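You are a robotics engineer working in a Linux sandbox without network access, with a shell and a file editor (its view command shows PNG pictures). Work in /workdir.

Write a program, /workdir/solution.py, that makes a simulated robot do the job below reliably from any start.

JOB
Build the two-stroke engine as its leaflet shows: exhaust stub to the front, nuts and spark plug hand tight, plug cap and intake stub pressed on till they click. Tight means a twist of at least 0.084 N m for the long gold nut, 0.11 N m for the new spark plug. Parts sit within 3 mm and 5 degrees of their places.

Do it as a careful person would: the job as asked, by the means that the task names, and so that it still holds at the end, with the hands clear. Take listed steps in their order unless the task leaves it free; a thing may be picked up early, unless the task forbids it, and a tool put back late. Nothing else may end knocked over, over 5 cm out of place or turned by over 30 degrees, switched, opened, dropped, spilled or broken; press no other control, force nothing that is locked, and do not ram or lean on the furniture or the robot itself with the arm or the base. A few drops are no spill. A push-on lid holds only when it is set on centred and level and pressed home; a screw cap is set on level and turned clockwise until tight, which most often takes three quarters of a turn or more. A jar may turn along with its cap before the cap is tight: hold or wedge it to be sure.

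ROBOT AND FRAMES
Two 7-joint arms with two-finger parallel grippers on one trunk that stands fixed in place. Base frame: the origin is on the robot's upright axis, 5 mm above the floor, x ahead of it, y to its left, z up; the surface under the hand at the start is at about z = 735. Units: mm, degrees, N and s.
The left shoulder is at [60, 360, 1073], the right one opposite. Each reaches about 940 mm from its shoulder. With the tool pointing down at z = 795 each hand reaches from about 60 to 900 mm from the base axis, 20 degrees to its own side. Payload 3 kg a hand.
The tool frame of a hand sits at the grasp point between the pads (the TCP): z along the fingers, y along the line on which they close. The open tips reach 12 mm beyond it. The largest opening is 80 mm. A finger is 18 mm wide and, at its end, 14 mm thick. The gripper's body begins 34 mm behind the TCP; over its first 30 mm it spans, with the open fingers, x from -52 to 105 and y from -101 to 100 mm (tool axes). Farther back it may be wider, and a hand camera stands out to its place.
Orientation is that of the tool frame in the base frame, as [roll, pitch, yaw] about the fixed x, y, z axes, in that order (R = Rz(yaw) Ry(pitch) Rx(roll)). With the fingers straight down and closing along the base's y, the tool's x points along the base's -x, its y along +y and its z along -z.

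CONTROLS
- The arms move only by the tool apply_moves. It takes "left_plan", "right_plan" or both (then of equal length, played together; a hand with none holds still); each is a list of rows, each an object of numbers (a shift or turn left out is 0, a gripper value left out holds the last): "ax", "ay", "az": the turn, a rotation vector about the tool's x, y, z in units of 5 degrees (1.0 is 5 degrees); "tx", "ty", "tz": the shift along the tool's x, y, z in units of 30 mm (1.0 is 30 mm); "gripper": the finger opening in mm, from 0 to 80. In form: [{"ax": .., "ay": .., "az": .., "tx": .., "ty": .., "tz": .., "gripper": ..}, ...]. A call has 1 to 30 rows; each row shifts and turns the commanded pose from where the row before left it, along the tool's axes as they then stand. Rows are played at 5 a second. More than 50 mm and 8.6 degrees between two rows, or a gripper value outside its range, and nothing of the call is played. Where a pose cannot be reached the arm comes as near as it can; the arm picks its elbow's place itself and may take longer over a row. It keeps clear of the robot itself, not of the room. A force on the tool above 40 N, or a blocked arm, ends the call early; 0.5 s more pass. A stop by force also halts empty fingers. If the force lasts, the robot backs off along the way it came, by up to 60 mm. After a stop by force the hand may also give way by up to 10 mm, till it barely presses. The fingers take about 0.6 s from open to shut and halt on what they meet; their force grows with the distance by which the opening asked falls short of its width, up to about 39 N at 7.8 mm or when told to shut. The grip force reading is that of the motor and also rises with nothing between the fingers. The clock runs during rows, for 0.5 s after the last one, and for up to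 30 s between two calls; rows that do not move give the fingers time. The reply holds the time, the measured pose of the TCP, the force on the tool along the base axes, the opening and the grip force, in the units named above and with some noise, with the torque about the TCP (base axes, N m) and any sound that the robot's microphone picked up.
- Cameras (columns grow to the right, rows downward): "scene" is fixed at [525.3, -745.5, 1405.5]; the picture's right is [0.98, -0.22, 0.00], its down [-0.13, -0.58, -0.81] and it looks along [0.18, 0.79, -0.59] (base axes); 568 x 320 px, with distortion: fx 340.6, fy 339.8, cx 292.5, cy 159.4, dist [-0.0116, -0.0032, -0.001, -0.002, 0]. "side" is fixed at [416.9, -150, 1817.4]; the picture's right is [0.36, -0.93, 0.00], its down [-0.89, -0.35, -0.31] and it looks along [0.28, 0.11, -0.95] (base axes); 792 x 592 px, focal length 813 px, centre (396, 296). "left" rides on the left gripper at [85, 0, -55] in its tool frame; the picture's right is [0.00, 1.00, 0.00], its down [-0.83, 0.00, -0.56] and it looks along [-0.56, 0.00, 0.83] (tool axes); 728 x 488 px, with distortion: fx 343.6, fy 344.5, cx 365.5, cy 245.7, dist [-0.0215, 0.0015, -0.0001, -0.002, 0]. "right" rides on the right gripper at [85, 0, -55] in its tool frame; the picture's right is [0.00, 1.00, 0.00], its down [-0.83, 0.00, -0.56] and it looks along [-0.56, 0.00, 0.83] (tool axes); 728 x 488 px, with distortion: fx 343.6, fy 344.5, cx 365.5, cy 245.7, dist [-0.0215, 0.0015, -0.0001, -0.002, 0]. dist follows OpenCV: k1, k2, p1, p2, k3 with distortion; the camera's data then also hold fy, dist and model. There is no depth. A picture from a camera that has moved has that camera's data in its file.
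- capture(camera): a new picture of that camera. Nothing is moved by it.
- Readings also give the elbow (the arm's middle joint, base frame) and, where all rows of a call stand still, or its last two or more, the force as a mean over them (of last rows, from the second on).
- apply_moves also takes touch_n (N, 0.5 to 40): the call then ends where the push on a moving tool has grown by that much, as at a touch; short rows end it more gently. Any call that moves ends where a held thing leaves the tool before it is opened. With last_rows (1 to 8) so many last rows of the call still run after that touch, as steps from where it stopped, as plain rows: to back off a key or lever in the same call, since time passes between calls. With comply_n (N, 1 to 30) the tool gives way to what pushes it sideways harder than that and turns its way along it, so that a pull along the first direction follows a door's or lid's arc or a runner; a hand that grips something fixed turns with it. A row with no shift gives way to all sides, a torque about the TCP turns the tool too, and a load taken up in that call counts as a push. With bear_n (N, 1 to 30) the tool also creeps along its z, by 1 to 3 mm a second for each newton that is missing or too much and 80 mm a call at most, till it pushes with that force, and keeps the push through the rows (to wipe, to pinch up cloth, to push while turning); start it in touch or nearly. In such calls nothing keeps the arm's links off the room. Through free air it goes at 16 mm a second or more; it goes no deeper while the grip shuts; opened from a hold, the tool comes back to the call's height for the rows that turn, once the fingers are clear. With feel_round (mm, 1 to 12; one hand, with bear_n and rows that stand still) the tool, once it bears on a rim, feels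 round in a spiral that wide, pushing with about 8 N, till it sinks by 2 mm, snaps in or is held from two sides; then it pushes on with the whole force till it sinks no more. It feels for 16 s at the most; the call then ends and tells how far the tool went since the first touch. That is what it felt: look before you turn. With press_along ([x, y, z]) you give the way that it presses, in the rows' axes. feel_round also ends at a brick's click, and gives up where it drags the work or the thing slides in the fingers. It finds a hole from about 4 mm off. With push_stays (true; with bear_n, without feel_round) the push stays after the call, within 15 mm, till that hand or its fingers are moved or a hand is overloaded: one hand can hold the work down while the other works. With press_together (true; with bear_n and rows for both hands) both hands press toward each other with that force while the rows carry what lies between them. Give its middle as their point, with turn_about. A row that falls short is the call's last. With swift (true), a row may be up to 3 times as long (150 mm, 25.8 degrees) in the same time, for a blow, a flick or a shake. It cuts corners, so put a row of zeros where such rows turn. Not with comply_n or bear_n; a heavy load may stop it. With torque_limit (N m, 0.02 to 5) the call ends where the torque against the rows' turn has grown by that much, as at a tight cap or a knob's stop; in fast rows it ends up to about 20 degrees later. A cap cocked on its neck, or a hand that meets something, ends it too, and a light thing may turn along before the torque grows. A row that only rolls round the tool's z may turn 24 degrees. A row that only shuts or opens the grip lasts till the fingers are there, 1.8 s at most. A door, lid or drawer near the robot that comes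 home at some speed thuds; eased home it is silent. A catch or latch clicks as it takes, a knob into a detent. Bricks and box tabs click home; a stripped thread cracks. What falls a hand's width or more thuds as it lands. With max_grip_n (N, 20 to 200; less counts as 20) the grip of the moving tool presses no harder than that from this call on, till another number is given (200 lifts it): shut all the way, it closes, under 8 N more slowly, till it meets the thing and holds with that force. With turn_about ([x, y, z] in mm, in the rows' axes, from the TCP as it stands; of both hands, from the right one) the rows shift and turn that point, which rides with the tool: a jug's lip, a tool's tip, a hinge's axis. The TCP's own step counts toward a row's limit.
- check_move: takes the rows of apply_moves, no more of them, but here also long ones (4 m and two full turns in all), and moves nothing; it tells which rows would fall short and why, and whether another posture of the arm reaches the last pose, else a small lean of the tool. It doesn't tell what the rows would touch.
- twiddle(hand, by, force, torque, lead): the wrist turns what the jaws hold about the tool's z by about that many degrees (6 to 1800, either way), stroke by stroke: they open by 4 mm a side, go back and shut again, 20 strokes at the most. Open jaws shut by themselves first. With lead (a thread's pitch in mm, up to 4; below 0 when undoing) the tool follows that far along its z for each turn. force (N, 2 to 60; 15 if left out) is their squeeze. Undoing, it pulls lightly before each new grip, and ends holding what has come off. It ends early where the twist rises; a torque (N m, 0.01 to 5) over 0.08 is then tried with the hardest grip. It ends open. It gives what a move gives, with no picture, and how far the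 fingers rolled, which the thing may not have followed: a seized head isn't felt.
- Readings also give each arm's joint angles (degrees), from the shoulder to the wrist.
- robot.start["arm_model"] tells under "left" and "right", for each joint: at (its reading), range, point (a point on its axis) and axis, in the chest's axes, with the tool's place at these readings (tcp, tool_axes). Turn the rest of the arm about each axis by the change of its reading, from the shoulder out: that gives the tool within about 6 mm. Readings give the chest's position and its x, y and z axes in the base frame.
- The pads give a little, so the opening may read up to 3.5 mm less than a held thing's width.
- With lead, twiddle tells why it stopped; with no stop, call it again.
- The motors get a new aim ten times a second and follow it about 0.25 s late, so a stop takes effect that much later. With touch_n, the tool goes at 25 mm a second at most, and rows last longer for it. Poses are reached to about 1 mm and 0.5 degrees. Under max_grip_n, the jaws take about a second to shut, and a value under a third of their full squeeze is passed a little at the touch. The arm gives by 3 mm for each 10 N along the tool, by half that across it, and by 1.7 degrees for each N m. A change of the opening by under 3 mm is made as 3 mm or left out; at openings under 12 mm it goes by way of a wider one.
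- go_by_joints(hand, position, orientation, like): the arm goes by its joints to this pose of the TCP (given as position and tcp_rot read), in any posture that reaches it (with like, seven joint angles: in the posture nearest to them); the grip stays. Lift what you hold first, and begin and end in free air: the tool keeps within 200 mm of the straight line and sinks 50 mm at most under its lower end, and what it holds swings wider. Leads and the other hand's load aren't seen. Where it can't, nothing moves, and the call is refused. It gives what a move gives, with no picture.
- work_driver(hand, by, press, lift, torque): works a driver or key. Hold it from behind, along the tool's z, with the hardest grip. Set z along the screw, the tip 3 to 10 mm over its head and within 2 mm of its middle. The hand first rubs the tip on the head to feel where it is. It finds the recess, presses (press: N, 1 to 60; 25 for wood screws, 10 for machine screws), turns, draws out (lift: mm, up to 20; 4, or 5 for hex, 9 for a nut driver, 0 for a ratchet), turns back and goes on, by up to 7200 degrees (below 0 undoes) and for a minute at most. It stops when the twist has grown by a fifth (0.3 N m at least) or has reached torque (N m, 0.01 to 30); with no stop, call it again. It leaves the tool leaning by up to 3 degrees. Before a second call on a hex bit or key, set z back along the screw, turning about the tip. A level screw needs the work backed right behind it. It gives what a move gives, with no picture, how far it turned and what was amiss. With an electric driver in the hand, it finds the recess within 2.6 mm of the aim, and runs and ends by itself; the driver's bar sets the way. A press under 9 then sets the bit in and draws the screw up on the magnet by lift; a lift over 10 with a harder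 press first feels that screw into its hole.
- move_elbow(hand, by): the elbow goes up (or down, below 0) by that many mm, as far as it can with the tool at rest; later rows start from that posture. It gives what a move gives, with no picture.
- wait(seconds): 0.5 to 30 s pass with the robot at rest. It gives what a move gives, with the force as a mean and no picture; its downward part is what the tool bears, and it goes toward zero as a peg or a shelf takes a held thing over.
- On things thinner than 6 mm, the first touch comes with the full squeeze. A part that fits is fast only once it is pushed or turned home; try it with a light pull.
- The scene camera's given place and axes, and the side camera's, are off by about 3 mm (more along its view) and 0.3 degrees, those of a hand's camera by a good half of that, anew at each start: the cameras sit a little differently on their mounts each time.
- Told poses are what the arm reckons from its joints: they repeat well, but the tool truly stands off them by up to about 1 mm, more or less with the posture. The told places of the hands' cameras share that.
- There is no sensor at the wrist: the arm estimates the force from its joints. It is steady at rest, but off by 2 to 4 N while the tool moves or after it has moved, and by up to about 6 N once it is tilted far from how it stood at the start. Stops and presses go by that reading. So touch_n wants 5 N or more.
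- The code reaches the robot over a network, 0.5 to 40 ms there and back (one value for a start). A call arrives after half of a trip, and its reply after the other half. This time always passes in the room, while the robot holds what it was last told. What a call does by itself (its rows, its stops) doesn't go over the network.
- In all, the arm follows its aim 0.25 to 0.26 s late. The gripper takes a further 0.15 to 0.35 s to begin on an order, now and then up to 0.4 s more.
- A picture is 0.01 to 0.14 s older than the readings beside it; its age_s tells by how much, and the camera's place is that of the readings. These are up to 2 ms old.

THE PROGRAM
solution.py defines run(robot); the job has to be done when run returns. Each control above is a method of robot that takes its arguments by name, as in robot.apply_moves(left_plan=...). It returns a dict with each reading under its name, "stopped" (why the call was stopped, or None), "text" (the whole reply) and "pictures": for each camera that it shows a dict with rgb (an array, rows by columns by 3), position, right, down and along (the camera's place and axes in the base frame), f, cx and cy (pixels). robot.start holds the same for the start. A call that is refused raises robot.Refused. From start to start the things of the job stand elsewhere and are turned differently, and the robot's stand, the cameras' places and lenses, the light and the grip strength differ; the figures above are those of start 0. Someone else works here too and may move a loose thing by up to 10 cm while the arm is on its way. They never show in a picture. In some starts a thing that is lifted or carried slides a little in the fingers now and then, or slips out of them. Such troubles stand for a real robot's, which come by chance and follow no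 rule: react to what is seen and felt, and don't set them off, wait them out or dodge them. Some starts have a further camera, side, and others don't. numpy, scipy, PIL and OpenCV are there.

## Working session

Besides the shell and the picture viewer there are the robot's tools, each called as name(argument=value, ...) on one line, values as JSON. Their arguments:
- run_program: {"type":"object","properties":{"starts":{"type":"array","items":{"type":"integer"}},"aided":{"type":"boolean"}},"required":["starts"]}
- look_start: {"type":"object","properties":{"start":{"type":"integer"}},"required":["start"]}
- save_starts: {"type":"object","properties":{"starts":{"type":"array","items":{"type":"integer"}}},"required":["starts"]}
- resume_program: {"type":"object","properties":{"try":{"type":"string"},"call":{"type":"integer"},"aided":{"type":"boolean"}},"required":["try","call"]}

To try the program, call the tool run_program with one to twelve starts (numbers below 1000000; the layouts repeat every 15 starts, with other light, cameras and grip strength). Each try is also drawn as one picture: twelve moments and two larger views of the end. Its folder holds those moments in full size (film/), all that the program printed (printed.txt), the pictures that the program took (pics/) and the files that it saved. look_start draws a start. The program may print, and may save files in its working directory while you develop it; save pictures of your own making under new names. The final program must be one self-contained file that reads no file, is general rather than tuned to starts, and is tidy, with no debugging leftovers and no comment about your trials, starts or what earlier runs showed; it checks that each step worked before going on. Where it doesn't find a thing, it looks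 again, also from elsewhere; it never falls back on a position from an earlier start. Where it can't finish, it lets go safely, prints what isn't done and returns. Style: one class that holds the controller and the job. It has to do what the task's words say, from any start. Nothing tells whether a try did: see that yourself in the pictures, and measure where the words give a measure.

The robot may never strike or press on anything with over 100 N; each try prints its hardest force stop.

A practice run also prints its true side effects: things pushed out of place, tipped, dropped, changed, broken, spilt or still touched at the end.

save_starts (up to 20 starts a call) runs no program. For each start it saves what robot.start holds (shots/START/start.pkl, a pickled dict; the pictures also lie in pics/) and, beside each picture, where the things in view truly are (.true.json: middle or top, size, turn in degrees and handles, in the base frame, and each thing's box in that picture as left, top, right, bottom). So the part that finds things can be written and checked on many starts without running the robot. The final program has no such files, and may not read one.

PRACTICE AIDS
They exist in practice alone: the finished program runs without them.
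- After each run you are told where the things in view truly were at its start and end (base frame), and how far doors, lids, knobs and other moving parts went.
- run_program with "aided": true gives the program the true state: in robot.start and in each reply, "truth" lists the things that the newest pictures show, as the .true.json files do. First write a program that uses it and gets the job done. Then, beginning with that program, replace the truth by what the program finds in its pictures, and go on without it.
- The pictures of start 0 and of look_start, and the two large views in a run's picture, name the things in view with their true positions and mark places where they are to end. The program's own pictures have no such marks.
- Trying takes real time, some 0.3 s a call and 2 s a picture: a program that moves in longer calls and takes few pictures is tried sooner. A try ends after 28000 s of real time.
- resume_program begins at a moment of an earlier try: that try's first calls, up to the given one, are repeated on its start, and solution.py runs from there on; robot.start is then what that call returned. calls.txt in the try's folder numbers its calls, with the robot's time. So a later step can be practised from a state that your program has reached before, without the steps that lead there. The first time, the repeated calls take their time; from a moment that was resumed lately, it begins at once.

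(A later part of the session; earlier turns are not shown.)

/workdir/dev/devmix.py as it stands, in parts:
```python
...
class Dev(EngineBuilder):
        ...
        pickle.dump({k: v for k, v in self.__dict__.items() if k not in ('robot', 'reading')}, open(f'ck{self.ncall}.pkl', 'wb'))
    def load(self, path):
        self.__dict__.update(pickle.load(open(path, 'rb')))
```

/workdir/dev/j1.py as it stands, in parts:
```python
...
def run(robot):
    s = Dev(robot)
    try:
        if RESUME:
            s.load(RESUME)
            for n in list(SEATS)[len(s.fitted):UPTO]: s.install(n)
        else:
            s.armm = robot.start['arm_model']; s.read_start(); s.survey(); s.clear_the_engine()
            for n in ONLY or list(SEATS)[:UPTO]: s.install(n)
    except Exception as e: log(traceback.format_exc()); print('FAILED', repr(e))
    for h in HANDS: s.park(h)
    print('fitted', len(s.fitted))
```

```bash
cd /workdir; cat src/60_plan.py src/70_handle.py
```

```text
    # ---- planning

    def crowding(self, terrain, hand, tools, gaps):
        """How far tool poses have to rise to be clear, and a cost for how close they then still are."""
        lifts = np.maximum(0.0, self.lift_needed(terrain, hand, tools, gaps))
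        near = self.overlaps(terrain, hand, raised(tools, lifts), gaps[-1:], (NEAR, NEAR, WIDE))
        return lifts, np.clip(near[:2].max(0), 0, 8) / 5 + 5 * (near[2] > -4)

    def best_taking(self, terrain, hand, part, frame, grip):
        """The easiest way to get a grip on a part at a frame: its cost, the part's like frame, and the tool in it."""
        likes = frame @ part.likes
        cost = self.strain(hand, raised(likes @ grip.taking, [[0], [50]])).max(0)
        likes, cost = likes[np.isfinite(cost)], cost[np.isfinite(cost)]
        if not len(likes):
            return Record(cost=np.inf)
        tools = likes @ grip.taking
        lifts, crowded = self.crowding(terrain, hand, tools, [grip.width, grip.opening])
        bite = bite_of(carry(inverse(grip.frame), grip.zone) - lifts[:, None, None] * tools[:, None, 2, :3])
        cost = np.where(bite < 0.4, np.inf, cost + crowded + 5 * np.maximum(0, 1 - bite) + self.dislike(tools))
        best = cost.argmin()
        return Record(cost=cost[best], hand=hand, grip=grip, like=likes[best], cramped=crowded[best] >= 5,
                      low=bool(part.face and lifts[best] > 0),
                      tool=inverse(likes[best]) @ raised(tools[best], lifts[best]))

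    def dislike(self, tools):
        """A cost for tool poses that are much like those that have failed."""
        return sum(6 * (norm((tools - failed) * [25, 25, 25, 1], axis=(1, 2)) < 15) for failed in self.shunned)

    def best_setting(self, terrain, hand, goal, hold, width):
        """The easiest of a goal's frames for a part with the tool at `hold` in it, and how far it has to fall."""
        cost = self.strain(hand, raised(goal.frames @ hold, [[0], [goal.depth + 20]])).max(0)
        frames, cost = goal.frames[np.isfinite(cost)], cost[np.isfinite(cost)]
        if not len(frames):
            return Record(cost=np.inf)
        drops, crowded = self.crowding(terrain, hand, raised(frames @ hold, goal.least_drop), [width, width + 8])
        drops += goal.least_drop
        cost = np.where(drops > goal.drop, np.inf, cost + crowded + 2 * drops / (goal.drop + 4))
        best = cost.argmin()
        return Record(cost=cost[best], frame=frames[best], drop=drops[best])

    def plan(self, name, frame, goal=None, terrain=None, grips=None):
        """The hand and grip that bring a part from a frame to a goal most easily, or None."""
        part, best = kind_of(name), Record(cost=np.inf)
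        terrain = terrain or self.terrain(but=name)
        for grip, hand in product(sorted(grips or part.grips, key=lambda grip: grip.cost), HANDS):
            if grip.cost >= best.cost:
                break
            way = self.best_taking(terrain, hand, part, frame, grip)
            way.cost += grip.cost
            if goal and way.cost < best.cost:
                way.cost += self.best_setting(terrain, hand, goal, grip.frame, grip.width).cost
            best = min(best, way, key=lambda option: option.cost)
        return best if np.isfinite(best.cost) else None

    def rate_variations(self, terrain, hand, frame, grip, trials):
        """Costs of variations (pitch, roll, yaw, offset) of a grip, mostly by the room that they leave."""
        tools = np.tile(np.eye(4), (len(trials), 1, 1))
        tools[:, :3, :3] = Rotation.from_euler("ZXY", trials[:, 2::-1] * [-1, 1, 1], degrees=True).as_matrix()
        tools = frame @ grip.spot @ DOWN @ tools @ shifted(inverse(PAD_SPOT), -trials[:, 3:])
        cost = self.strain(hand, tools, UTMOST) / 2 + ((trials[:, 1:5] / [10, np.inf, 5, 16]) ** 2).sum(1)
        left = np.flatnonzero(np.isfinite(cost) & (np.abs(trials[:, 4] * tools[:, 2, 1]) < 2.5))
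        for points in (fingers_at(round(grip.width)).skin[::5], PALM[::12], WRISTS[hand][::3]):
            left = left[depth_in(terrain[0], tools[left], points) < 0]
        rated = np.full(len(trials), np.inf)
        openings = np.minimum(80, grip.opening + 8 * np.ceil(np.abs(trials[left, 4]) / 4))
        for opening in np.unique(openings):
            some = left[openings == opening]
            bite = bite_of((carry(frame, grip.zone) - tools[some, None, :3, 3]) @ tools[some, :3, :3])
            rated[some] = cost[some] + 10 * np.maximum(0, 1 - bite) ** 2 + 30 * (bite < 0.3) + self.dislike(tools[some])
            rated[some] += sum(ROOM_VALUES.values())
            for margin, value in ROOM_VALUES.items():
                some = some[self.overlaps(terrain, hand, tools[some], [grip.width, opening],
                                          (TIGHT, margin, margin)).max(0) < 0]
                rated[some] -= value
        return rated

    def cramped_ways(self, name, frame, terrain):
        """Ways to a part that the usual grips hardly get at, bred from very many hand poses."""
        part, ways = kind_of(name), []
        chance = np.random.default_rng(len(self.shunned))
        limits = np.array([180 if len(part.rests) > 1 else 45, 20, 90 if part.period < 180 else 20,
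                           5, 30 if part.model.radius < 15 else 2, 5])
        likes = frame @ part.half_turns
        likes = likes[likes[:, 2, 2] > likes[:, 2, 2].max() - 1]
        for hand, like, grip in product(HANDS, likes, [grip for grip in part.grips if not grip.cost]):
            trials = chance.uniform(-limits, limits, (250000, 6))
            for scatter in (1.0, 0.6, 0.3, 0.0):
                rated = self.rate_variations(terrain, hand, like, grip, trials)
                best = trials[np.argsort(rated)[:40]]
                trials = best + chance.normal(0, scatter, (100, 40, 6)) * [5, 4, 6, 2, 6, 2]
                trials = np.clip(np.vstack([best, *trials]), -limits, limits)
            (pitch, roll, yaw), offset = best[0, :3], best[0, 3:]
            opening = min(80, grip.opening + 2 * abs(offset[1]))
            grip = grip_at(grip.width, grip.zone, grip.spot, opening, pitch, roll, yaw, offset)
            ways.append(Record(cost=rated.min() + 6, hand=hand, grip=grip, like=like, cramped=True, low=False,
                               tool=grip.taking))
        return [way for way in ways if way.cost < 40]

    def next_way(self, name, seat, terrain):
        """The easiest way for a part to its seat, or else to a place on the bench that helps; or None."""
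        frame, best, cramped = self.things[name].frame, Record(cost=np.inf), None
        for detour, goal in enumerate([seat] + self.way_stations(name)):
            if not goal or best.cost < DETOUR * detour + 3:
                continue
            ways = [way for way in [self.plan(name, frame, goal, terrain)] if way]
            if detour and min([best.cost - DETOUR * detour] + [way.cost for way in ways]) > 10:
                cramped = self.cramped_ways(name, frame, terrain) if cramped is None else cramped
                ways += [Record(**vars(way)) for way in cramped
                         if np.isfinite(self.best_setting(terrain, way.hand, goal, way.grip.frame, way.grip.width).cost)]
            for way in ways:
                way.cost, way.detour = way.cost + DETOUR * detour, detour
            best = min([best] + ways, key=lambda way: way.cost)
        return best if np.isfinite(best.cost) else None

    def in_the_way(self, name):
        """The loose parts that keep the hands from a part."""
        loose = [other for other in SEATS if other in self.things and other not in self.fitted and other != name]
        fixed = [thing for other, thing in self.things.items() if other not in loose and other != name]
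        way = self.next_way(name, None, terrain_of(fixed, self.bench))
        return [other for other in loose if way and self.lift_needed(
            terrain_of([self.things[other]], 0), way.hand, way.like @ way.tool, [way.grip.opening]) > 0]

    def seat_of(self, name):
        """The goal for a part on the engine. A gasket is let go before the palm gets between the studs."""
        part = kind_of(name)
        seat, depth = self.things[part.base].frame @ pose(*SEATS[name], part.seat), part.mouth - part.seat
        return Record(frames=seat @ part.seat_turns, depth=depth, drop=part.drop, base=part.base,
                      least_drop=max(0.0, depth - 36) if part.face else 0.0)

    def way_stations(self, name):
        """Goals on the bench, the most helpful first: upright, lying with the top toward the robot, and anyhow."""
        part = kind_of(name)
        fallen = np.array([turn @ rests[0] @ half for rests in part.rests[1:] for turn in turns(45)
                           for half in part.half_turns]).reshape(-1, 4, 4)
        choices = turns(30), fallen[fallen[:, 0, 2] < -0.6], fallen[fallen[:, 2, 2] > -0.9], fallen
        return [self.free_spots(name, frames) for frames in choices if len(frames)]

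    def free_spots(self, name, rests):
        """A goal on the bench in front of the crankcase, well away from other things."""
        room = cv2.distanceTransform(np.uint8(self.terrain(but=name)[0] < self.bench + 1), cv2.DIST_L2, 3)
        spots = carry(self.things["crankcase"].frame, list(product(range(-160, 281, 20), (-135, -160, -185), [0])))
        space = np.minimum(height_at(room, spots), kind_of(name).model.radius + 70)
        spots = spots[space > space.max() - 8]
        frames = shifted(rests, spots[::1 + len(spots) // 6, None]).reshape(-1, 4, 4)
        return Record(frames=frames, depth=0.0, drop=4.0, base=None, least_drop=0.0)

    # ---- taking and setting down

    def lose(self, name, place, reason):
        self.things.pop(name, None)
        self.missing[name], self.held = place, None
        raise Setback(reason)

    def follow(self, name, views, reaches):
        """Refit a resting part to close views. It counts as missing if the last view does not show it."""
        known = self.things[name]
        if self.match(name, known.frame, views[-1:], reaches, sink=0.7).score < PRESENT:
            self.lose(name, known.frame[:3, 3], "it was no longer at its place")
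        self.register(name, self.match(name, known.frame, views, reaches, sink=0.7))
        return self.things[name].frame

    def approach(self, name, way):
        """Bring the open fingers round a part, watching it on the way down. Gives the last picture."""
        hand, views, target = way.hand, [], way.like @ way.tool
        self.things[name].frame = way.like
        self.make_way_for(hand)
        height = max(70, self.lift_needed(self.terrain(), hand, target, [way.grip.opening], (NEAR, NEAR, WIDE)) + 8)
        if not self.travel(hand, raised(target, height), gap=way.grip.opening):
            raise Setback("the hand was stopped on its way")
        for height, reaches in ((height, (10, 6, 3, 2)), (25, (10, 6, 3, 2)), (2 * way.low, (4, 2)))[not way.cramped:]:
            views.append(self.look(hand))
            target = raised(self.follow(name, views, reaches) @ way.tool, height)
            self.settle(hand, target, touch_n=7)
            if norm(self.tool(hand)[:3, 3] - target[:3, 3]) > 3:
                self.shunned.append(way.like @ way.tool)
                raise Setback("the hand could not get at it")
        if way.low and not self.move(hand, raised(self.aim[hand], -4), speed=5, touch_n=5):
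            self.move(hand, raised(self.aim[hand], 0.3), rest=1)
        views.append(self.look(hand))
        self.follow(name, views, (4, 2))
        return views[-1]

    def take(self, name, way):
        hand, grip, part = way.hand, way.grip, kind_of(name)
        view = self.approach(name, way)
        thing = self.things[name]
        if part.face:
            self.colours[name] = colour_of(view, thing, part.face)
        self.set_gap(hand, 0, max_grip_n=part.squeeze)
        if not grip.width - 4 < self.gap(hand) < grip.width + 3:
            self.shunned.append(view.tool)
            self.set_gap(hand, min(80, max(grip.opening, self.gap(hand) + 4)))
            self.lose(name, thing.frame[:3, 3], "the fingers did not close on it")
        off = inverse(view.tool @ PAD_SPOT) @ thing.frame @ grip.taking @ PAD_SPOT
        frame = PAD_SPOT @ twist(off[:3, 3] * [1, 0, 1], rotvec(off) * [0, 1, 0]) @ inverse(grip.frame @ PAD_SPOT)
        self.register(name, guess(part.model, frame, np.ones(6), held=True))
        self.hand, self.held, self.width = hand, name, grip.width
        self.rise(32, speed=50)
        self.check_hold()

    def rise(self, least, speed=80):
        """Lift the working hand straight up, out of all tight places."""
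        aim, gap = self.aim[self.hand], self.gap(self.hand)
        lift = self.lift_needed(self.terrain(), self.hand, aim, [gap], (NEAR, NEAR, WIDE)) + 10
        self.move(self.hand, raised(aim, max(lift, least)), speed=speed, rest=1)

    def load(self):
        """The held part, if it is still held."""
        if self.gap(self.hand) < 0.6 * self.width:
            self.lose(self.held, self.tool(self.hand)[:3, 3], "it slipped out of the fingers")
        return self.things[self.held]

    def check_hold(self):
        """See whether the held part has sunk or swung between the pads. Gives the picture."""
        known, view = self.load(), self.look(self.hand)
        plumb = twist((0, 0, PAD + 2), (0, np.degrees(np.arctan2(-view.tool[2, 0], -view.tool[2, 2])), 0))

        def trial(sink, swing, spin, slack, reaches):
            frame = plumb @ twist((0, 0, sink), (0, swing, 0)) @ inverse(plumb) @ known.frame @ pose(yaw=spin)
            thing = guess(known.model, frame, slack, known.names, held=True, axes=inverse(frame) @ plumb)
            fit([thing], [view], reaches)
            return thing

        spins = (0, 30) if kind_of(self.held).period == 60 else (0,)
        best = firm = trial(0, 0, 0, [0.02, 1, 0.02, 0.05, 0.05, 0.2], (5, 3, 2))
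        if firm.score < max(0.7, known.score - 0.12):
            best = max((trial(*change, [0.1, 1, 2, 1, 5, 1], (7, 4, 3, 2))
                        for change in product((0, 3, 6, -3), (0, -7, 7, -14, 14), spins)),
                       key=lambda thing: thing.score * thing.seen)
        self.register(self.held, best if best.score * best.seen > (firm.score + 0.12) * firm.seen else firm)
        return view

    def centre(self, frame):
        """Bring the held part to a frame in small steps, till it is well centred."""
        target = frame @ inverse(self.load().frame)
        self.settle(self.hand, raised(target, 2), speed=40)
        for attempt in range(7):
            miss = target[:3, 3] - self.tool(self.hand)[:3, 3]
            if attempt and norm(miss[:2]) < 0.3 + 0.05 * attempt:
                break
            self.move(self.hand, shifted(self.aim[self.hand], miss * [0.7, 0.7, 1]), speed=15)

    def line_up(self, goal):
        """Hold the part just over its goal, going by pictures that show both. Gives the chosen setting, or None."""
        for _ in range(4):
            held = self.load()
            setting = self.best_setting(self.terrain(), self.hand, goal, inverse(held.frame), self.width)
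            if not np.isfinite(setting.cost):
                break
            arrived = self.travel(self.hand, raised(setting.frame, goal.depth + 16) @ inverse(held.frame), load=held)
            view = self.check_hold()
            if not arrived or norm(rotvec(inverse(held.frame) @ self.load().frame)) > 3:
                continue
            if goal.base:
                base = self.things[goal.base]
                seen = guess(base.model, base.frame, [1, 1, 0.5, 0.005, 0.005, 0.3], base.names)
                fit([seen], [view], (4, 2))
                setting.frame = seen.frame @ inverse(base.frame) @ setting.frame
            for _ in range(3):
                before = carry(self.load().frame, held.model.skin)
                self.centre(raised(setting.frame, goal.depth + 4))
                self.check_hold()
                if norm(carry(self.load().frame, held.model.skin) - before, axis=1).max() < 0.8:
                    break
            return setting
        return None

    def height_over(self, frame):
        return (self.tool(self.hand) @ self.load().frame)[2, 3] - frame[2, 3]

    def bear(self, force, **options):
        """Push straight down with a force."""
        self.move(self.hand, rest=5, bear_n=force, press_along=(-self.tool(self.hand)[2, :3]).tolist(), **options)

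    def lower(self, frame, heights):
        """Lower the held part by stages, feeling for the way in where it catches. Gives its height over the frame."""
        for speed, height in zip((10, 20), heights):
            while (start := self.height_over(frame)) > height + 1:
                if self.move(self.hand, raised(self.aim[self.hand], height - start), speed=speed, touch_n=6):
                    break
                if (caught := self.height_over(frame)) < max(0.0, heights[-1]) + 2:
                    return caught
                self.bear(9, feel_round=3)
                if self.height_over(frame) > caught - 1.5:
                    return caught
        return self.height_over(frame)

    def press_home(self):
        """Push the held part on. Tells whether it clicked."""
        self.sounds = set()
        self.bear(30)
        if not self.sounds & CLICKS:
            self.move(self.hand, raised(self.aim[self.hand], -35), speed=12)
        return bool(self.sounds & CLICKS)

    def put(self, goal):
        """Set the held part down at a goal and leave it. Tells whether that worked; if not, it is still held."""
        for _ in range(3):
            if not (setting := self.line_up(goal)):
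                break
            last = setting.drop or -3.0
            height = self.lower(setting.frame, (max(goal.depth - 7, last), last))
            if height < max(min(goal.depth - 2.2, goal.drop + 6), 2):
                if not (goal.base and kind_of(self.held).pressed) or self.press_home():
                    self.leave(setting.frame)
                    return True
            self.aim[self.hand] = self.tool(self.hand)
            self.rise(goal.depth + 16 - height, speed=40)
            self.check_hold()
        return False

    def leave(self, frame):
        """Let go of the held part, which is to come to rest at a frame, and rise from it."""
        self.set_gap(self.hand, self.width + 8)
        self.register(self.held, guess(kind_of(self.held).model, frame, np.ones(6)))
        self.held = None
        self.rise(35)

    def set_aside(self):
        """Put the held part down on a free spot, however it is held."""
        held, tool = self.load(), self.tool(self.hand)
        spot = self.free_spots(self.held, np.eye(4)).frames[0][:3, 3]
        skin = carry(tool @ held.frame, held.model.skin)
        self.travel(self.hand, shifted(tool, spot - (*skin.mean(0)[:2], skin[:, 2].min() - 40)), load=held)
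        self.move(self.hand, raised(self.aim[self.hand], -60), speed=20, touch_n=6)
        self.leave(self.tool(self.hand) @ held.frame)
```

```bash
cd /workdir; cat src/80_job.py; cat dev/lg.sh dev/ed.py dev/pm.py dev/crop.py dev/lib.py; cat /tmp/p2.py
```

```text
    # ---- the job

    def on_guide(self, name, views):
        """The best fit of a part on its seat, with its height over that seat."""
        part, goal = kind_of(name), self.seat_of(name)
        spin = 0.01 if part.period == ROUND else 10 if part.lead else 1
        fits = [guess(part.model, raised(frame, -depth), [0.5, 0.5, 3, 1, 1, spin], (name,))
                for frame in goal.frames[:4 if part.lead else 1] for depth in np.arange(0, part.thread + 1, 2.0)]
        for thing in fits:
            fit([thing], views, (4, 3, 2))
        best = max(fits, key=lambda thing: thing.score)
        best.height = best.frame[2, 3] - goal.frames[0][2, 3]
        if part.face and not any(alike(colour_of(view, best, part.face), self.colours[name]) for view in views):
            best.score = 0.0
        return best

    def confirm(self, name):
        """Make sure by pictures that a part is on its seat. Gives its height over the seat."""
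        place = self.seat_of(name).frames[0][:3, 3]
        thing = self.on_guide(name, [self.look(self.hand)])
        if thing.score < FOUND or thing.seen < 25:
            thing = self.on_guide(name, self.look_at(place + thing.model.middle, 170, 2, but=name))
        if thing.score < PRESENT:
            self.lose(name, place, "it is not on its seat")
        thing.frame = pose(*thing.frame[:3, 3], yaw_of(thing.frame))
        self.register(name, thing)
        return thing.height

    def bring(self, name, seat=None):
        """Carry a part to its seat, or else to a better place on the bench. Tells whether it is on the seat."""
        way = self.next_way(name, seat, self.terrain(but=name))
        for other in self.in_the_way(name) if seat and not easy(way) else ():
            if not easy(way):
                self.persist(self.fetch, other, tries=3)
                way = self.next_way(name, seat, self.terrain(but=name))
        if not way:
            raise Setback("no hand can get at it")
        self.take(name, way)
        for goal in ([seat] + self.way_stations(name))[way.detour:]:
            if self.put(goal):
                return goal is seat
        self.set_aside()
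        self.lose(name, self.tool(self.hand)[:3, 3], "it had to be put aside")

    def place(self, name):
        """Get a part onto its seat."""
        part, seat = kind_of(name), self.seat_of(name)
        if name in self.missing:
            fell_at = self.missing[name]
            if not part.pressed and fell_at is not None and norm((fell_at - seat.frames[0][:3, 3])[:2]) < 45:
                with suppress(Setback):
                    if self.confirm(name) < 2.5 or part.slides_down:
                        return
        if name in self.missing:
            self.search(name)
        if not any(self.bring(name, seat) for _ in range(5)):
            raise Setback("it could not be brought to its seat")
        if self.confirm(name) > 2.5 and not (part.slides_down or part.pressed):
            raise Setback("it does not sit right")

    def twiddle(self, name, by, torque):
        """Turn a nut or the plug by at most so many degrees. Tells whether it got as tight as the torque."""
        while by > 30:
            reply = self.call("twiddle", hand=self.hand, by=min(by, 1800), lead=kind_of(name).lead, torque=torque)
            self.aim[self.hand] = self.tool(self.hand)
            if "rose to the torque" in reply["text"]:
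                return True
            rolled = re.search(r"fingers rolled: ([\d.]+)", reply["text"])
            by -= max(float(rolled[1]) if rolled else 0, 360)
        return False

    def screw_down(self, name):
        """Turn a nut or the plug that stands on its thread till it is tight."""
        if name in self.missing:
            self.place(name)
        part, frame = kind_of(name), self.things[name].frame
        if not (way := self.plan(name, frame, grips=part.grips[:1])):
            raise Setback("no hand can turn it")
        self.hand = way.hand
        self.make_way_for(way.hand)
        self.travel(way.hand, raised(way.like @ way.tool, 30), gap=way.grip.opening)
        seen = self.on_guide(name, [self.look(way.hand)])
        self.settle(way.hand, shifted(way.like @ way.tool, (seen.frame - frame)[:3, 3]), touch_n=7)
        snug = self.twiddle(name, 360 * float(max(seen.height + part.thread, 0) + 3) / part.lead, SNUG)
        if snug:
            self.twiddle(name, 90, HAND_TIGHT)
        self.rise(35)
        if self.confirm(name) > 1.8 - part.thread or not snug:
            raise Setback("it is not tight")

    def clear_the_engine(self):
        """Fetch out the parts that would be out of reach once the engine stands taller."""
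        tower = guess(TOWER, self.things["crankcase"].frame, np.ones(6))
        for name in list(SEATS)[list(SEATS).index("copper"):]:
            if name in self.things:
                if not self.plan(name, self.things[name].frame, terrain=self.terrain(name, [tower])):
                    with suppress(Setback):
                        self.persist(self.fetch, name, tries=3)

    def fetch(self, name):
        if name in self.missing:
            self.search(name)
        self.bring(name)

    def persist(self, step, name, tries=7):
        """Try a step on a part till it works."""
        for tries_left in reversed(range(tries)):
            try:
                return step(name)
            except Setback as trouble:
                print(f"The {kind_of(name).label}: {trouble}.")
                if not tries_left:
                    raise

    def install(self, name):
        self.persist(self.place, name)
        if kind_of(name).lead:
            self.persist(self.screw_down, name, tries=4)
        self.fitted.append(name)

    def build(self):
        self.read_start()
        self.survey()
        self.clear_the_engine()
        for name in SEATS:
            self.install(name)
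#!/bin/bash
# lg.sh RUN START from to : log between checkpoints
sed -n "/CHECKPOINT $3/,/CHECKPOINT ${4:-zzz}/p" /workdir/runs/$1_start$2/log.txt | grep -v "^Mon\|^Tue\|max_grip_n" | sed -E "s/, 'press_along': \[[^]]*\]//; s/ +/ /g; s/\[ /[/g; s/ \]/]/g; s/apply_moves //; s/; the commanded pose is now the measured one//; s/stopped in row/row/; s/ \((left|right) hand\)//; s/'//g" | cut -c1-${W:-210}
def sub(f,a,b):
    f='/workdir/'+f;s=open(f).read(); assert a in s,(f,a); open(f,'w').write(s.replace(a,b,1))
def cut(f,a,b,new):
    f='/workdir/'+f;s=open(f).read(); i=s.index(a); j=s.index(b,i) if b else len(s); open(f,'w').write(s[:i]+new+s[j:])
import glob,os
def picmap(r,s):
    d=f'/workdir/runs/{r}_start{s}/'
    calls=[int(l.split()[0]) for l in open(d+'calls.txt') if 'capture' in l]
    pics=sorted((f for f in glob.glob(d+'pics/*.png') if '/000_' not in f),key=lambda f:int(os.path.basename(f).split('_')[0]))
    return dict(zip(calls[-len(pics):],pics)),len(calls),len(pics)
# crop.py NAME box scale cols files...
from pm import *
import sys,cv2,numpy as np,glob
name,box,sc,cols=sys.argv[1],eval(sys.argv[2]),float(sys.argv[3]),int(sys.argv[4]);ims=[]
for a in sys.argv[5:]:
    r,s,n=a.split(':')
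    for k in n.split(','):
        f=picmap(r,s)[0][int(k)];im=cv2.imread(f)
        if box: im=im[box[1]:box[3],box[0]:box[2]]
        im=cv2.resize(im[::-1,::-1],None,fx=sc,fy=sc,interpolation=cv2.INTER_CUBIC if sc>1 else cv2.INTER_AREA);im=(255*(im/255.)**.75).astype(np.uint8);cv2.putText(im,f'{s}:{k}',(3,14),0,.5,(0,255,255),1);ims.append(im)
ims+=[0*ims[0]]*(-len(ims)%cols)
cv2.imwrite(f'/workdir/view/{name}.png',np.vstack([np.hstack(ims[i:i+cols]) for i in range(0,len(ims),cols)]))
import glob,json,sys,os,pickle
_src=''.join(open(f).read() for f in sorted(glob.glob('/workdir/src/*.py')))
open('/tmp/_all.py','w').write(_src)
exec(compile(_src,'/tmp/_all.py','exec'))
np.set_printoptions(precision=2,suppress=True,linewidth=180)
CAM_IN_TOOL=np.array([[0,-0.828,-0.5607,85],[1,0,0,0],[0,-0.5607,0.828,-55],[0,0,0,1.]])
def new_mount(): return guess(None,np.eye(4),[2,2,3,.25,.25,.25])
def loadview(path,mounts,gap=80):
    p=json.load(open(path.replace('.png','.json')));p['rgb']=cv2.imread(path)[:,:,::-1].copy()
    key=(path.split('/pics')[0],path.split('_')[-1][:-4])
    v=make_view(p,mounts.setdefault(key,new_mount()));v.path=path
    if key[1] in('left','right'):
        v.tool=v.told@inverse(CAM_IN_TOOL); v.blockers.append(('fingers',fingers_at(gap),v.tool))
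    return v
def draw(view,things,sc=3,pad=25,reach=2,maxw=900):
    ms=[m for t in things if (m:=find_edges(view,t,reach))]
    if not ms: return np.zeros((10,10,3),np.uint8)
    px=np.vstack([m.pixels for m in ms]);H,W=view.rgb.shape[:2]
    x0,y0=np.maximum(px.min(0)-pad,0).astype(int);x1,y1=np.minimum(px.max(0)+pad,[W,H]).astype(int)
    sc=min(sc,maxw/max(x1-x0,y1-y0))
    im=cv2.resize(view.rgb[y0:y1,x0:x1,::-1],None,fx=sc,fy=sc,interpolation=cv2.INTER_CUBIC)
    im=(255*(im/255.)**0.75).astype(np.uint8)
    for m in ms:
        ok=np.abs(edge_terms(m,0.8)[0])<0.8
        for p,o in zip(m.pixels,ok):
            cv2.circle(im,tuple(np.round((((p-[x0,y0]+.5)*sc-.5)*8)).astype(int)),9,(0,255,0) if o else (255,0,255),-1,cv2.LINE_AA,3)
    return im[::-1,::-1].copy()
def montage(name,ims,cols=3):
    rows=[]
    for k in range(0,len(ims),cols):
        r=ims[k:k+cols];H=max(m.shape[0] for m in r)
        rows.append(np.hstack([np.pad(m,((0,H-m.shape[0]),(0,4),(0,0))) for m in r]))
    W=max(r.shape[1] for r in rows)
    cv2.imwrite(f'/workdir/view/{name}.png',np.vstack([np.pad(r,((0,4),(0,W-r.shape[1]),(0,0))) for r in rows]))
def show(t): return f'{t.frame[:3,3]} yaw {yaw_of(t.frame):.2f} tilt {tilt_of(t.frame):.2f} score {t.score:.2f} n {t.seen}'
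def fitdims(build,dims,free,thing,views,reaches=(3,2,2),mounts=(),others=()):
    """joint refinement of the pose and of the free dimensions"""
    for reach in reaches:
      for it in range(3):
        thing.model=build(Record(**dims))
        fit([thing]+list(others),views,(reach,),mounts)
        n=len(free)+6;A=np.diag(np.r_[1/thing.slack**2,np.ones(len(free))*0.3]);b=np.zeros(n)
        alts=[build(Record(**{**dims,k:dims[k]+1e-4})) for k in free]
        for v in views:
            m=find_edges(v,thing,reach)
            if not m: continue
            miss,w,J,_=edge_terms(m,max(0.8,reach*0.4))
            eye=inverse(inverse(camera_of(v))@frame_in(v,thing))[:3,3]
            P=edges_from(thing.model,eye)[0]
            idx=np.argmin(((m.points[:,None]-P[None])**2).sum(2),1)
            D=[]
            for a in alts:
                Q=edges_from(a,eye)[0]
                D.append(((Q-P)[idx]*J[:,:3]).sum(1)/1e-4 if Q.shape==P.shape else 0*miss)
            J=np.c_[J,np.array(D).T];A+=(J.T*w*4)@J;b+=(J.T*w*4)@miss
        s=np.linalg.solve(A,b);thing.frame=thing.frame@twist(s[:3],s[3:6])
        for k,d in zip(free,s[6:]): dims[k]+=d
    thing.model=build(Record(**dims));fit([thing]+list(others),views,(2,),mounts)
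    print({k:round(float(dims[k]),2) for k in free}); print(show(thing))
import time
def rundir(i): return f'/workdir/runs/013_start{i}' if i<12 else f'/workdir/runs/014_start{i}'
def picture(path):
    p=json.load(open(path.replace('.png','.json')));p['rgb']=cv2.imread(path)[:,:,::-1].copy();return p
def offline(i):
    s=EngineBuilder(Record(start=pickle.load(open(f'/workdir/shots/{i}/start.pkl','rb'))));s.read_start()
    s.tour=lambda h:[s.look(h,picture(f)) for f in sorted(glob.glob(rundir(i)+f'/pics/*_{h}.png'))[1:]]
    s.truth=json.load(open(rundir(i)+'/truth.json'))
    return s
def calibrated(i):
    s=offline(i);things,s.mounts,sw=pickle.load(open(f'/tmp/cal{i}.pkl','rb'));s.things=things;s.bench=things['crankcase'].frame[2,3]
    V=[s.look(h,s.robot.start['pictures'][h]) for h in HANDS]+s.tour('left')+s.tour('right')
    for v,w in zip(V,sw): v.sway=w
    return s,V
exec(open('/workdir/dev/lib.py').read())
def desc(s,w):
    f=w.like@w.tool;fa,t=s.posture(w.hand,f);T=s.terrain(s.cur)
    m=max([m for m in range(14) if s.overlaps(T,w.hand,f,[w.grip.opening],(1,m,m)).max()<0.01],default=-1)
    d=inverse(w.grip.frame)@w.grip.taking
    return f'{w.hand[0].upper()} c{w.cost:.0f} tilt{180-tilt_of(f):.0f} m{m} turn{t:.0f} span{norm(fa[:3,3]-s.shoulder[w.hand]):.0f} open{w.grip.opening:.0f} mis{norm(rotvec(d)):.0f} bite{bite_of(carry(inverse(w.tool),w.grip.zone)):.1f}'
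class F(EngineBuilder):
    def take(s,n,w):
        s.cur=n;s.w=w
        if w.cost>8: s.out+=f'\n    {n} {desc(s,w)} {time.time()-s.t0:.0f}s'
    def put(s,g):
        b=s.best_setting(s.terrain(s.cur),s.w.hand,g,s.w.grip.frame,s.w.grip.width)
        s.things[s.cur].frame=b.frame
        if not g.base: s.out+=f' {s.cur}->bench tilt {tilt_of(b.frame):.0f}'
        return True
    def confirm(s,n): return 0
    def screw_down(s,n):
        s.things[n].frame=raised(s.things[n].frame,-6)
        if not s.plan(n,s.things[n].frame,grips=kind_of(n).grips[:1]): s.out+=f' [{n} NO SCREW]'
    def persist(s,step,n,tries=1):
        try: step(n)
        except Setback as e: s.out+=f'\n    [{n} {e}]';s.things[n].frame=s.seat_of(n).frames[0]
for i in map(int,sys.argv[1:]):
    s=offline(i);s.__class__=F;s.things,s.mounts,s.bench=pickle.load(open(f'/workdir/dev/world{i}.pkl','rb'));s.t0=time.time();s.out=f'{i}:'
    if 'dowel 2' not in s.things: s.register('dowel 2',guess(DOWEL,pose(568,37,s.bench+5.3,113)@twist(turn=(90,0,0))@pose(z=-7.5),[1]*6))
    s.clear_the_engine()
    for n in SEATS: s.install(n)
    print(s.out,f'| {time.time()-s.t0:.0f}s',flush=True)
```

```bash
cd /workdir; sed -i 's/def load(self, path)/def restore(self, path)/' dev/devmix.py; sed -i 's/s.load(RESUME)/s.restore(RESUME)/' dev/j1.py; for s in 0 3 10 11; do echo "=== $s"; W=230 dev/lg.sh 017 $s survey | grep -v '^ *File\|^    \|Traceback' | head -50; done
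```

```text
=== 0
CHECKPOINT survey call 34 clock 63.0
PLAN reed left c16 det1 tilt 23 grip 20 yaw -134 turn 101 span 716 open 58 CRAMPED 18s
 at [804.12 37.79 735.21] yaw -59.79 tilt 0.02 score 0.93 n 684 wrist err [0.3 3.05 -0.83] hinge err 4
 LOSE #49 reed [804.12 37.79 735.21] [([803.0, 37.0, 752.0], -59.0, 0)]
PRINT The reed valve: the fingers did not close on it.
CHECKPOINT search call 49 clock 113.4
 TRUE [([803.0, 37.0, 752.0], -59.0, 0)]
PLAN reed left c20 det1 tilt 18 grip 14 yaw 141 turn 14 span 699 open 50 CRAMPED 17s
 #66 left {touch_n: 7} p[806.6, 38.2, 785.1] F[-1.8, -0.8, -3.2] gap 50.0/0.0 the left forearm leant on something, up to 49 N | hardest press of base, trunk or arm so far: 44 N | row 2: the arm was blocked (forearm on something ou
PRINT The reed valve: the hand could not get at it.
PLAN reed left c21 det1 tilt 14 grip 11 yaw 49 turn -71 span 711 open 58 CRAMPED 17s
 #67 left {} p[806.3, 38.4, 865.5] F[0.0, -1.3, -2.6] gap 50.0/0.1 the left forearm leant on something, up to 9 N | hardest press of base, trunk or arm so far: 44 N
 #68 left {} p[802.5, 34.7, 928.6] F[-1.1, -0.3, 0.8] gap 58.1/0.0 hardest press of base, trunk or arm so far: 44 N
 #69 left {} p[802.6, 36.1, 842.3] F[0.2, -1.8, -1.3] gap 58.1/0.0 hardest press of base, trunk or arm so far: 44 N
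 LOSE #70 reed [802.89 37.99 735.6] [([815.0, 44.0, 746.0], -52.0, 56)]
PRINT The reed valve: it was no longer at its place.
CHECKPOINT dowel 1 call 70 clock 180.2
PLAN dowel 1 left c8 det0 tilt 12 grip 0 yaw 165 turn 35 span 674 open 20 0s
 #71 left {} p[802.8, 35.7, 925.8] F[-0.8, -1.9, -1.6] gap 58.1/0.1 hardest press of base, trunk or arm so far: 44 N
 #72 left {} p[782.3, 156.8, 830.7] F[-0.9, -1.6, -1.3] gap 19.9/0.1 hardest press of base, trunk or arm so far: 44 N
 #73 left {} p[782.6, 155.9, 822.7] F[0.4, -1.8, 0.5] gap 19.9/0.0 hardest press of base, trunk or arm so far: 44 N
 #75 left {touch_n: 7} p[783.2, 156.2, 776.9] F[-0.1, -0.7, -1.3] gap 19.9/0.0 hardest press of base, trunk or arm so far: 44 N
 #77 left {touch_n: 7} p[783.4, 156.2, 752.3] F[0.1, -1.3, -1.9] gap 19.9/0.1 hardest press of base, trunk or arm so far: 44 N
 at [782.16 155.55 735.95] yaw -15.00 tilt 0.00 score 0.75 n 324 
 #80 left {} p[783.5, 156.2, 752.3] F[0.2, -1.4, -2.6] gap 9.4/39.2 hardest press of base, trunk or arm so far: 44 N
 #81 left {} p[783.1, 155.7, 784.6] F[0.0, -0.5, -1.4] gap 9.4/38.8 hardest press of base, trunk or arm so far: 44 N
 for n in ONLY or list(SEATS)[:UPTO]: s.install(n)
 ~~~~~~~~~^^^
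 return EngineBuilder.install(s, n)
 ~~~~~~~~~~~~~~~~~~~~~^^^^^^
 self.persist(self.place, name)
 ~~~~~~~~~~~~^^^^^^^^^^^^^^^^^^
 return step(name)
 if not any(self.bring(name, seat) for _ in range(5)):
 ~~~^^^^^^^^^^^^^^^^^^^^^^^^^^^^^^^^^^^^^^^^^^
 if not any(self.bring(name, seat) for _ in range(5)):
 ~~~~~~~~~~^^^^^^^^^^^^
 self.take(name, way)
 ~~~~~~~~~^^^^^^^^^^^
 self.check_hold()
 ~~~~~~~~~~~~~~~^^
 t0 = time.process_time(); r = old(s, *a, **k); s.dt = time.process_time() - t0
 ~~~^^^^^^^^^^^^
 known, view = self.load(), self.look(self.hand)
 ~~~~~~~~~^^
TypeError: Dev.load() missing 1 required positional argument: path

PRINT FAILED TypeError("Dev.load() missing 1 required positional argument: path")
 #82 left {} p[783.2, 156.0, 830.3] F[-0.1, -0.9, -1.6] gap 9.4/39.1 hardest press of base, trunk or arm so far: 44 N
 #83 left {} p[401.3, 521.5, 1175.0] F[-1.1, -0.6, -2.6] gap 9.4/39.3 hardest press of base, trunk or arm so far: 44 N
=== 3
CHECKPOINT survey call 39 clock 99.6
PLAN reed right c13 det1 tilt 31 grip 31 yaw 180 turn -87 span 649 open 58 CRAMPED 22s
 #46 right {touch_n: 7} p[825.3, -126.3, 862.3] F[1.6, 0.3, -0.8] gap 57.9/0.0 the right forearm leant on something, up to 39 N | hardest press of base, trunk or arm so far: 38 N | row 1: the arm was blocked (forearm on something 
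PRINT The reed valve: the hand could not get at it.
PLAN reed right c13 det1 tilt 47 grip 47 yaw -2 turn 39 span 656 open 55 CRAMPED 23s
 #47 right {} p[825.3, -126.6, 880.4] F[-0.3, 0.1, -2.1] gap 57.9/0.0 hardest press of base, trunk or arm so far: 38 N
 #48 right {} p[826.1, -116.0, 868.5] F[-0.5, -0.4, 0.0] gap 55.0/0.1 hardest press of base, trunk or arm so far: 38 N
 #49 right {} p[826.9, -116.9, 854.2] F[1.5, 0.0, -1.5] gap 55.0/0.0 hardest press of base, trunk or arm so far: 38 N
 #51 right {touch_n: 7} p[827.4, -117.4, 854.0] F[0.0, 0.3, -1.1] gap 55.0/0.1 hardest press of base, trunk or arm so far: 38 N
 #52 right {touch_n: 7} p[827.4, -116.3, 853.6] F[-0.2, 1.4, -1.0] gap 55.0/0.2 hardest press of base, trunk or arm so far: 38 N
 #54 right {touch_n: 7} p[827.4, -115.9, 808.8] F[-0.8, 0.3, -1.2] gap 55.0/0.1 hardest press of base, trunk or arm so far: 38 N
 #56 right {touch_n: 7} p[827.3, -116.2, 783.7] F[-0.1, 0.2, -0.6] gap 55.0/0.0 hardest press of base, trunk or arm so far: 38 N
 at [829.59 -115.77 747.59] yaw 70.54 tilt 0.02 score 0.90 n 618 wrist err [8.32 1.17 9.01] hinge err 10
 #59 right {} p[827.3, -116.3, 783.7] F[-0.1, 0.2, -0.7] gap 46.9/43.7 hardest press of base, trunk or arm so far: 38 N
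 #60 right {} p[827.3, -116.3, 783.8] F[-0.2, 0.1, -0.6] gap 55.8/0.0 hardest press of base, trunk or arm so far: 38 N
 #61 right {} p[827.3, -116.3, 783.7] F[-0.3, 0.2, -0.7] gap 55.8/0.0 hardest press of base, trunk or arm so far: 38 N
 LOSE #61 reed [829.59 -115.77 747.59] [([829.0, -117.0, 764.0], -109.0, 0)]
PRINT The reed valve: the fingers did not close on it.
CHECKPOINT search call 61 clock 173.6
 #62 right {} p[827.3, -116.5, 903.3] F[-0.1, -1.0, -2.4] gap 55.8/0.0 hardest press of base, trunk or arm so far: 38 N
 #63 right {} p[752.2, -143.4, 972.5] F[-1.1, -0.2, -2.4] gap 79.8/0.0 hardest press of base, trunk or arm so far: 38 N
 #65 right {} p[849.8, -123.7, 987.3] F[-1.1, 0.2, -0.6] gap 79.8/0.1 hardest press of base, trunk or arm so far: 38 N
 #67 right {} p[804.0, -251.5, 943.7] F[-0.7, 0.5, -1.4] gap 79.8/0.1 hardest press of base, trunk or arm so far: 38 N
 spot #68 reed [829.63 -115.88 747.04] yaw 70.80 tilt 0.01 score 0.94 n 551
 TRUE [([829.0, -117.0, 764.0], -109.0, 0)]
PLAN reed right c14 det1 tilt 33 grip 32 yaw -25 turn 62 span 655 open 58 CRAMPED 24s
 #69 right {} p[828.9, -117.6, 882.1] F[-0.1, 0.5, -2.4] gap 57.9/0.0 hardest press of base, trunk or arm so far: 38 N
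 #70 right {} p[829.1, -117.7, 850.6] F[0.8, -0.8, -1.4] gap 57.9/0.0 hardest press of base, trunk or arm so far: 38 N
 #72 right {touch_n: 7} p[829.0, -117.6, 850.5] F[0.8, -0.7, -1.3] gap 57.9/0.0 hardest press of base, trunk or arm so far: 38 N
 #74 right {touch_n: 7} p[829.4, -117.8, 805.5] F[-1.8, 0.7, -0.1] gap 57.9/0.1 hardest press of base, trunk or arm so far: 38 N
 #76 right {touch_n: 7} p[828.7, -118.4, 780.0] F[1.8, 2.0, -1.0] gap 57.9/0.1 hardest press of base, trunk or arm so far: 38 N
 at [829.58 -116.35 747.25] yaw 70.64 tilt 0.01 score 0.83 n 676 wrist err [9.45 -7.66 7.04] hinge err 10
 #79 right {} p[828.7, -118.1, 780.1] F[0.5, 0.9, -0.8] gap 41.4/44.0 hardest press of base, trunk or arm so far: 38 N
 #80 right {} p[828.5, -118.4, 838.9] F[0.3, 1.2, -2.7] gap 41.4/44.2 hardest press of base, trunk or arm so far: 38 N
 s.armm = robot.start[arm_model]; s.read_start(); s.survey(); s.clear_the_engine()
 ~~~~~~~~~~~~~~~~~~^^
 self.persist(self.fetch, name, tries=3)
 ~~~~~~~~~~~~^^^^^^^^^^^^^^^^^^^^^^^^^^^
 return step(name)
 self.bring(name)
 ~~~~~~~~~~^^^^^^
 self.take(name, way)
 ~~~~~~~~~^^^^^^^^^^^
 self.check_hold()
 ~~~~~~~~~~~~~~~^^
 t0 = time.process_time(); r = old(s, *a, **k); s.dt = time.process_time() - t0
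 ~~~^^^^^^^^^^^^
 known, view = self.load(), self.look(self.hand)
 ~~~~~~~~~^^
TypeError: Dev.load() missing 1 required positional argument: path
=== 10
CHECKPOINT survey call 30 clock 49.3
PLAN reed right c15 det1 tilt 51 grip 51 yaw 6 turn 83 span 697 open 52 CRAMPED 9s
 #35 right {touch_n: 7} p[861.1, -29.4, 865.4] F[0.6, 1.9, -0.8] gap 52.0/0.1 row 1: the force on the tool passed its limit at 46 N (the readings are from after the stop)
PRINT The reed valve: the hand could not get at it.
PLAN reed right c19 det1 tilt 38 grip 34 yaw -156 turn -10 span 716 open 52 CRAMPED 9s
 at [868. -21.83 746.79] yaw 15.53 tilt 0.07 score 0.90 n 701 wrist err [1.54 -14.99 -9.8] hinge err 13
 LOSE #48 reed [868. -21.83 746.79] [([869.0, -25.0, 757.0], -145.0, 56)]
PRINT The reed valve: the fingers did not close on it.
CHECKPOINT search call 48 clock 111.2
 TRUE [([869.0, -25.0, 757.0], -145.0, 56)]
PLAN reed None 6s
PRINT The reed valve: no hand can get at it.
CHECKPOINT dowel 1 call 57 clock 122.8
PLAN dowel 1 left c15 det1 tilt 48 grip 48 yaw -103 turn 109 span 704 open 22 CRAMPED 6s
 #68 left {touch_n: 7} p[790.9, 71.2, 761.7] F[0.3, 1.5, 1.1] gap 22.2/0.1 row 2: TOUCH
 at [789.47 66.71 741.82] yaw -0.00 tilt 0.01 score 0.86 n 298 wrist err [-1.19 3.19 -2.92] hinge err 5
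 for n in ONLY or list(SEATS)[:UPTO]: s.install(n)
 ~~~~~~~~~^^^
 return EngineBuilder.install(s, n)
 ~~~~~~~~~~~~~~~~~~~~~^^^^^^
 self.persist(self.place, name)
 ~~~~~~~~~~~~^^^^^^^^^^^^^^^^^^
 return step(name)
 if not any(self.bring(name, seat) for _ in range(5)):
 ~~~^^^^^^^^^^^^^^^^^^^^^^^^^^^^^^^^^^^^^^^^^^
 if not any(self.bring(name, seat) for _ in range(5)):
 ~~~~~~~~~~^^^^^^^^^^^^
 self.take(name, way)
 ~~~~~~~~~^^^^^^^^^^^
 self.check_hold()
 ~~~~~~~~~~~~~~~^^
 t0 = time.process_time(); r = old(s, *a, **k); s.dt = time.process_time() - t0
 ~~~^^^^^^^^^^^^
 known, view = self.load(), self.look(self.hand)
 ~~~~~~~~~^^
TypeError: Dev.load() missing 1 required positional argument: path

PRINT FAILED TypeError("Dev.load() missing 1 required positional argument: path")
PRINT fitted 0
=== 11
CHECKPOINT survey call 34 clock 86.4
CHECKPOINT dowel 1 call 34 clock 86.4
PLAN dowel 1 right c21 det1 tilt 25 grip 25 yaw -101 turn 3 span 699 open 79 CRAMPED 5s
 LOSE #37 dowel 1 [711.85 -134.82 753.54] [([827.0, -193.0, 753.0], -73.0, 0), ([712.0, -135.0, 761.0], 88.0, 0)]
PRINT The dowel: it was no longer at its place.
CHECKPOINT search call 37 clock 96.8
 TRUE [([827.0, -193.0, 753.0], -73.0, 0), ([712.0, -135.0, 761.0], 88.0, 0)]
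PLAN dowel 1 None 5s
PLAN dowel 1 None 5s
PRINT The dowel: no hand can get at it.
PLAN dowel 1 None 5s
PLAN dowel 1 None 5s
PRINT The dowel: no hand can get at it.
PLAN dowel 1 None 5s
PLAN dowel 1 None 5s
PRINT The dowel: no hand can get at it.
PLAN dowel 1 None 5s
PLAN dowel 1 None 5s
PRINT The dowel: no hand can get at it.
PLAN dowel 1 None 5s
PLAN dowel 1 None 5s
PRINT The dowel: no hand can get at it.
PLAN dowel 1 None 5s
PLAN dowel 1 None 5s
PRINT The dowel: no hand can get at it.
 for n in ONLY or list(SEATS)[:UPTO]: s.install(n)
 ~~~~~~~~~^^^
 return EngineBuilder.install(s, n)
 ~~~~~~~~~~~~~~~~~~~~~^^^^^^
 self.persist(self.place, name)
 ~~~~~~~~~~~~^^^^^^^^^^^^^^^^^^
 return step(name)
 if not any(self.bring(name, seat) for _ in range(5)):
 ~~~^^^^^^^^^^^^^^^^^^^^^^^^^^^^^^^^^^^^^^^^^^
 if not any(self.bring(name, seat) for _ in range(5)):
 ~~~~~~~~~~^^^^^^^^^^^^
 raise Setback("no hand can get at it")
<run_path>.Setback: no hand can get at it

PRINT FAILED Setback(no hand can get at it)
PRINT fitted 0
```

```bash
cd /workdir; for s in 0 3 10 11; do echo $s; sed -n '35,72p' runs/017_start$s/calls.txt | cut -c1-60 | grep capture | awk '{printf $1" "}'; echo; done; ls runs/017_start0 runs/017_start0/film; cd dev; python3 crop.py a None 0.62 3 017:0:38,41,43,45 017:3:55,57 017:10:44 017:11:37 2>&1 | tail -1
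```

```text
0
38 41 43 45 52 54 56 59 63 65 70 
3
36 39 43 45 50 53 55 57 64 66 68 71 
10
37 40 42 44 52 54 57 62 65 67 69 
11
37 40 42 45 48 51 
runs/017_start0:
calls.txt
ck34.pkl
ck49.pkl
ck70.pkl
film
film.png
log.txt
pics
printed.txt
solution.py

runs/017_start0/film:
00_0s.png
01_14s.png
02_20s.png
03_32s.png
04_46s.png
05_97s.png
06_103s.png
07_117s.png
08_148s.png
09_175s.png
10_186s.png
11_200s.png
```

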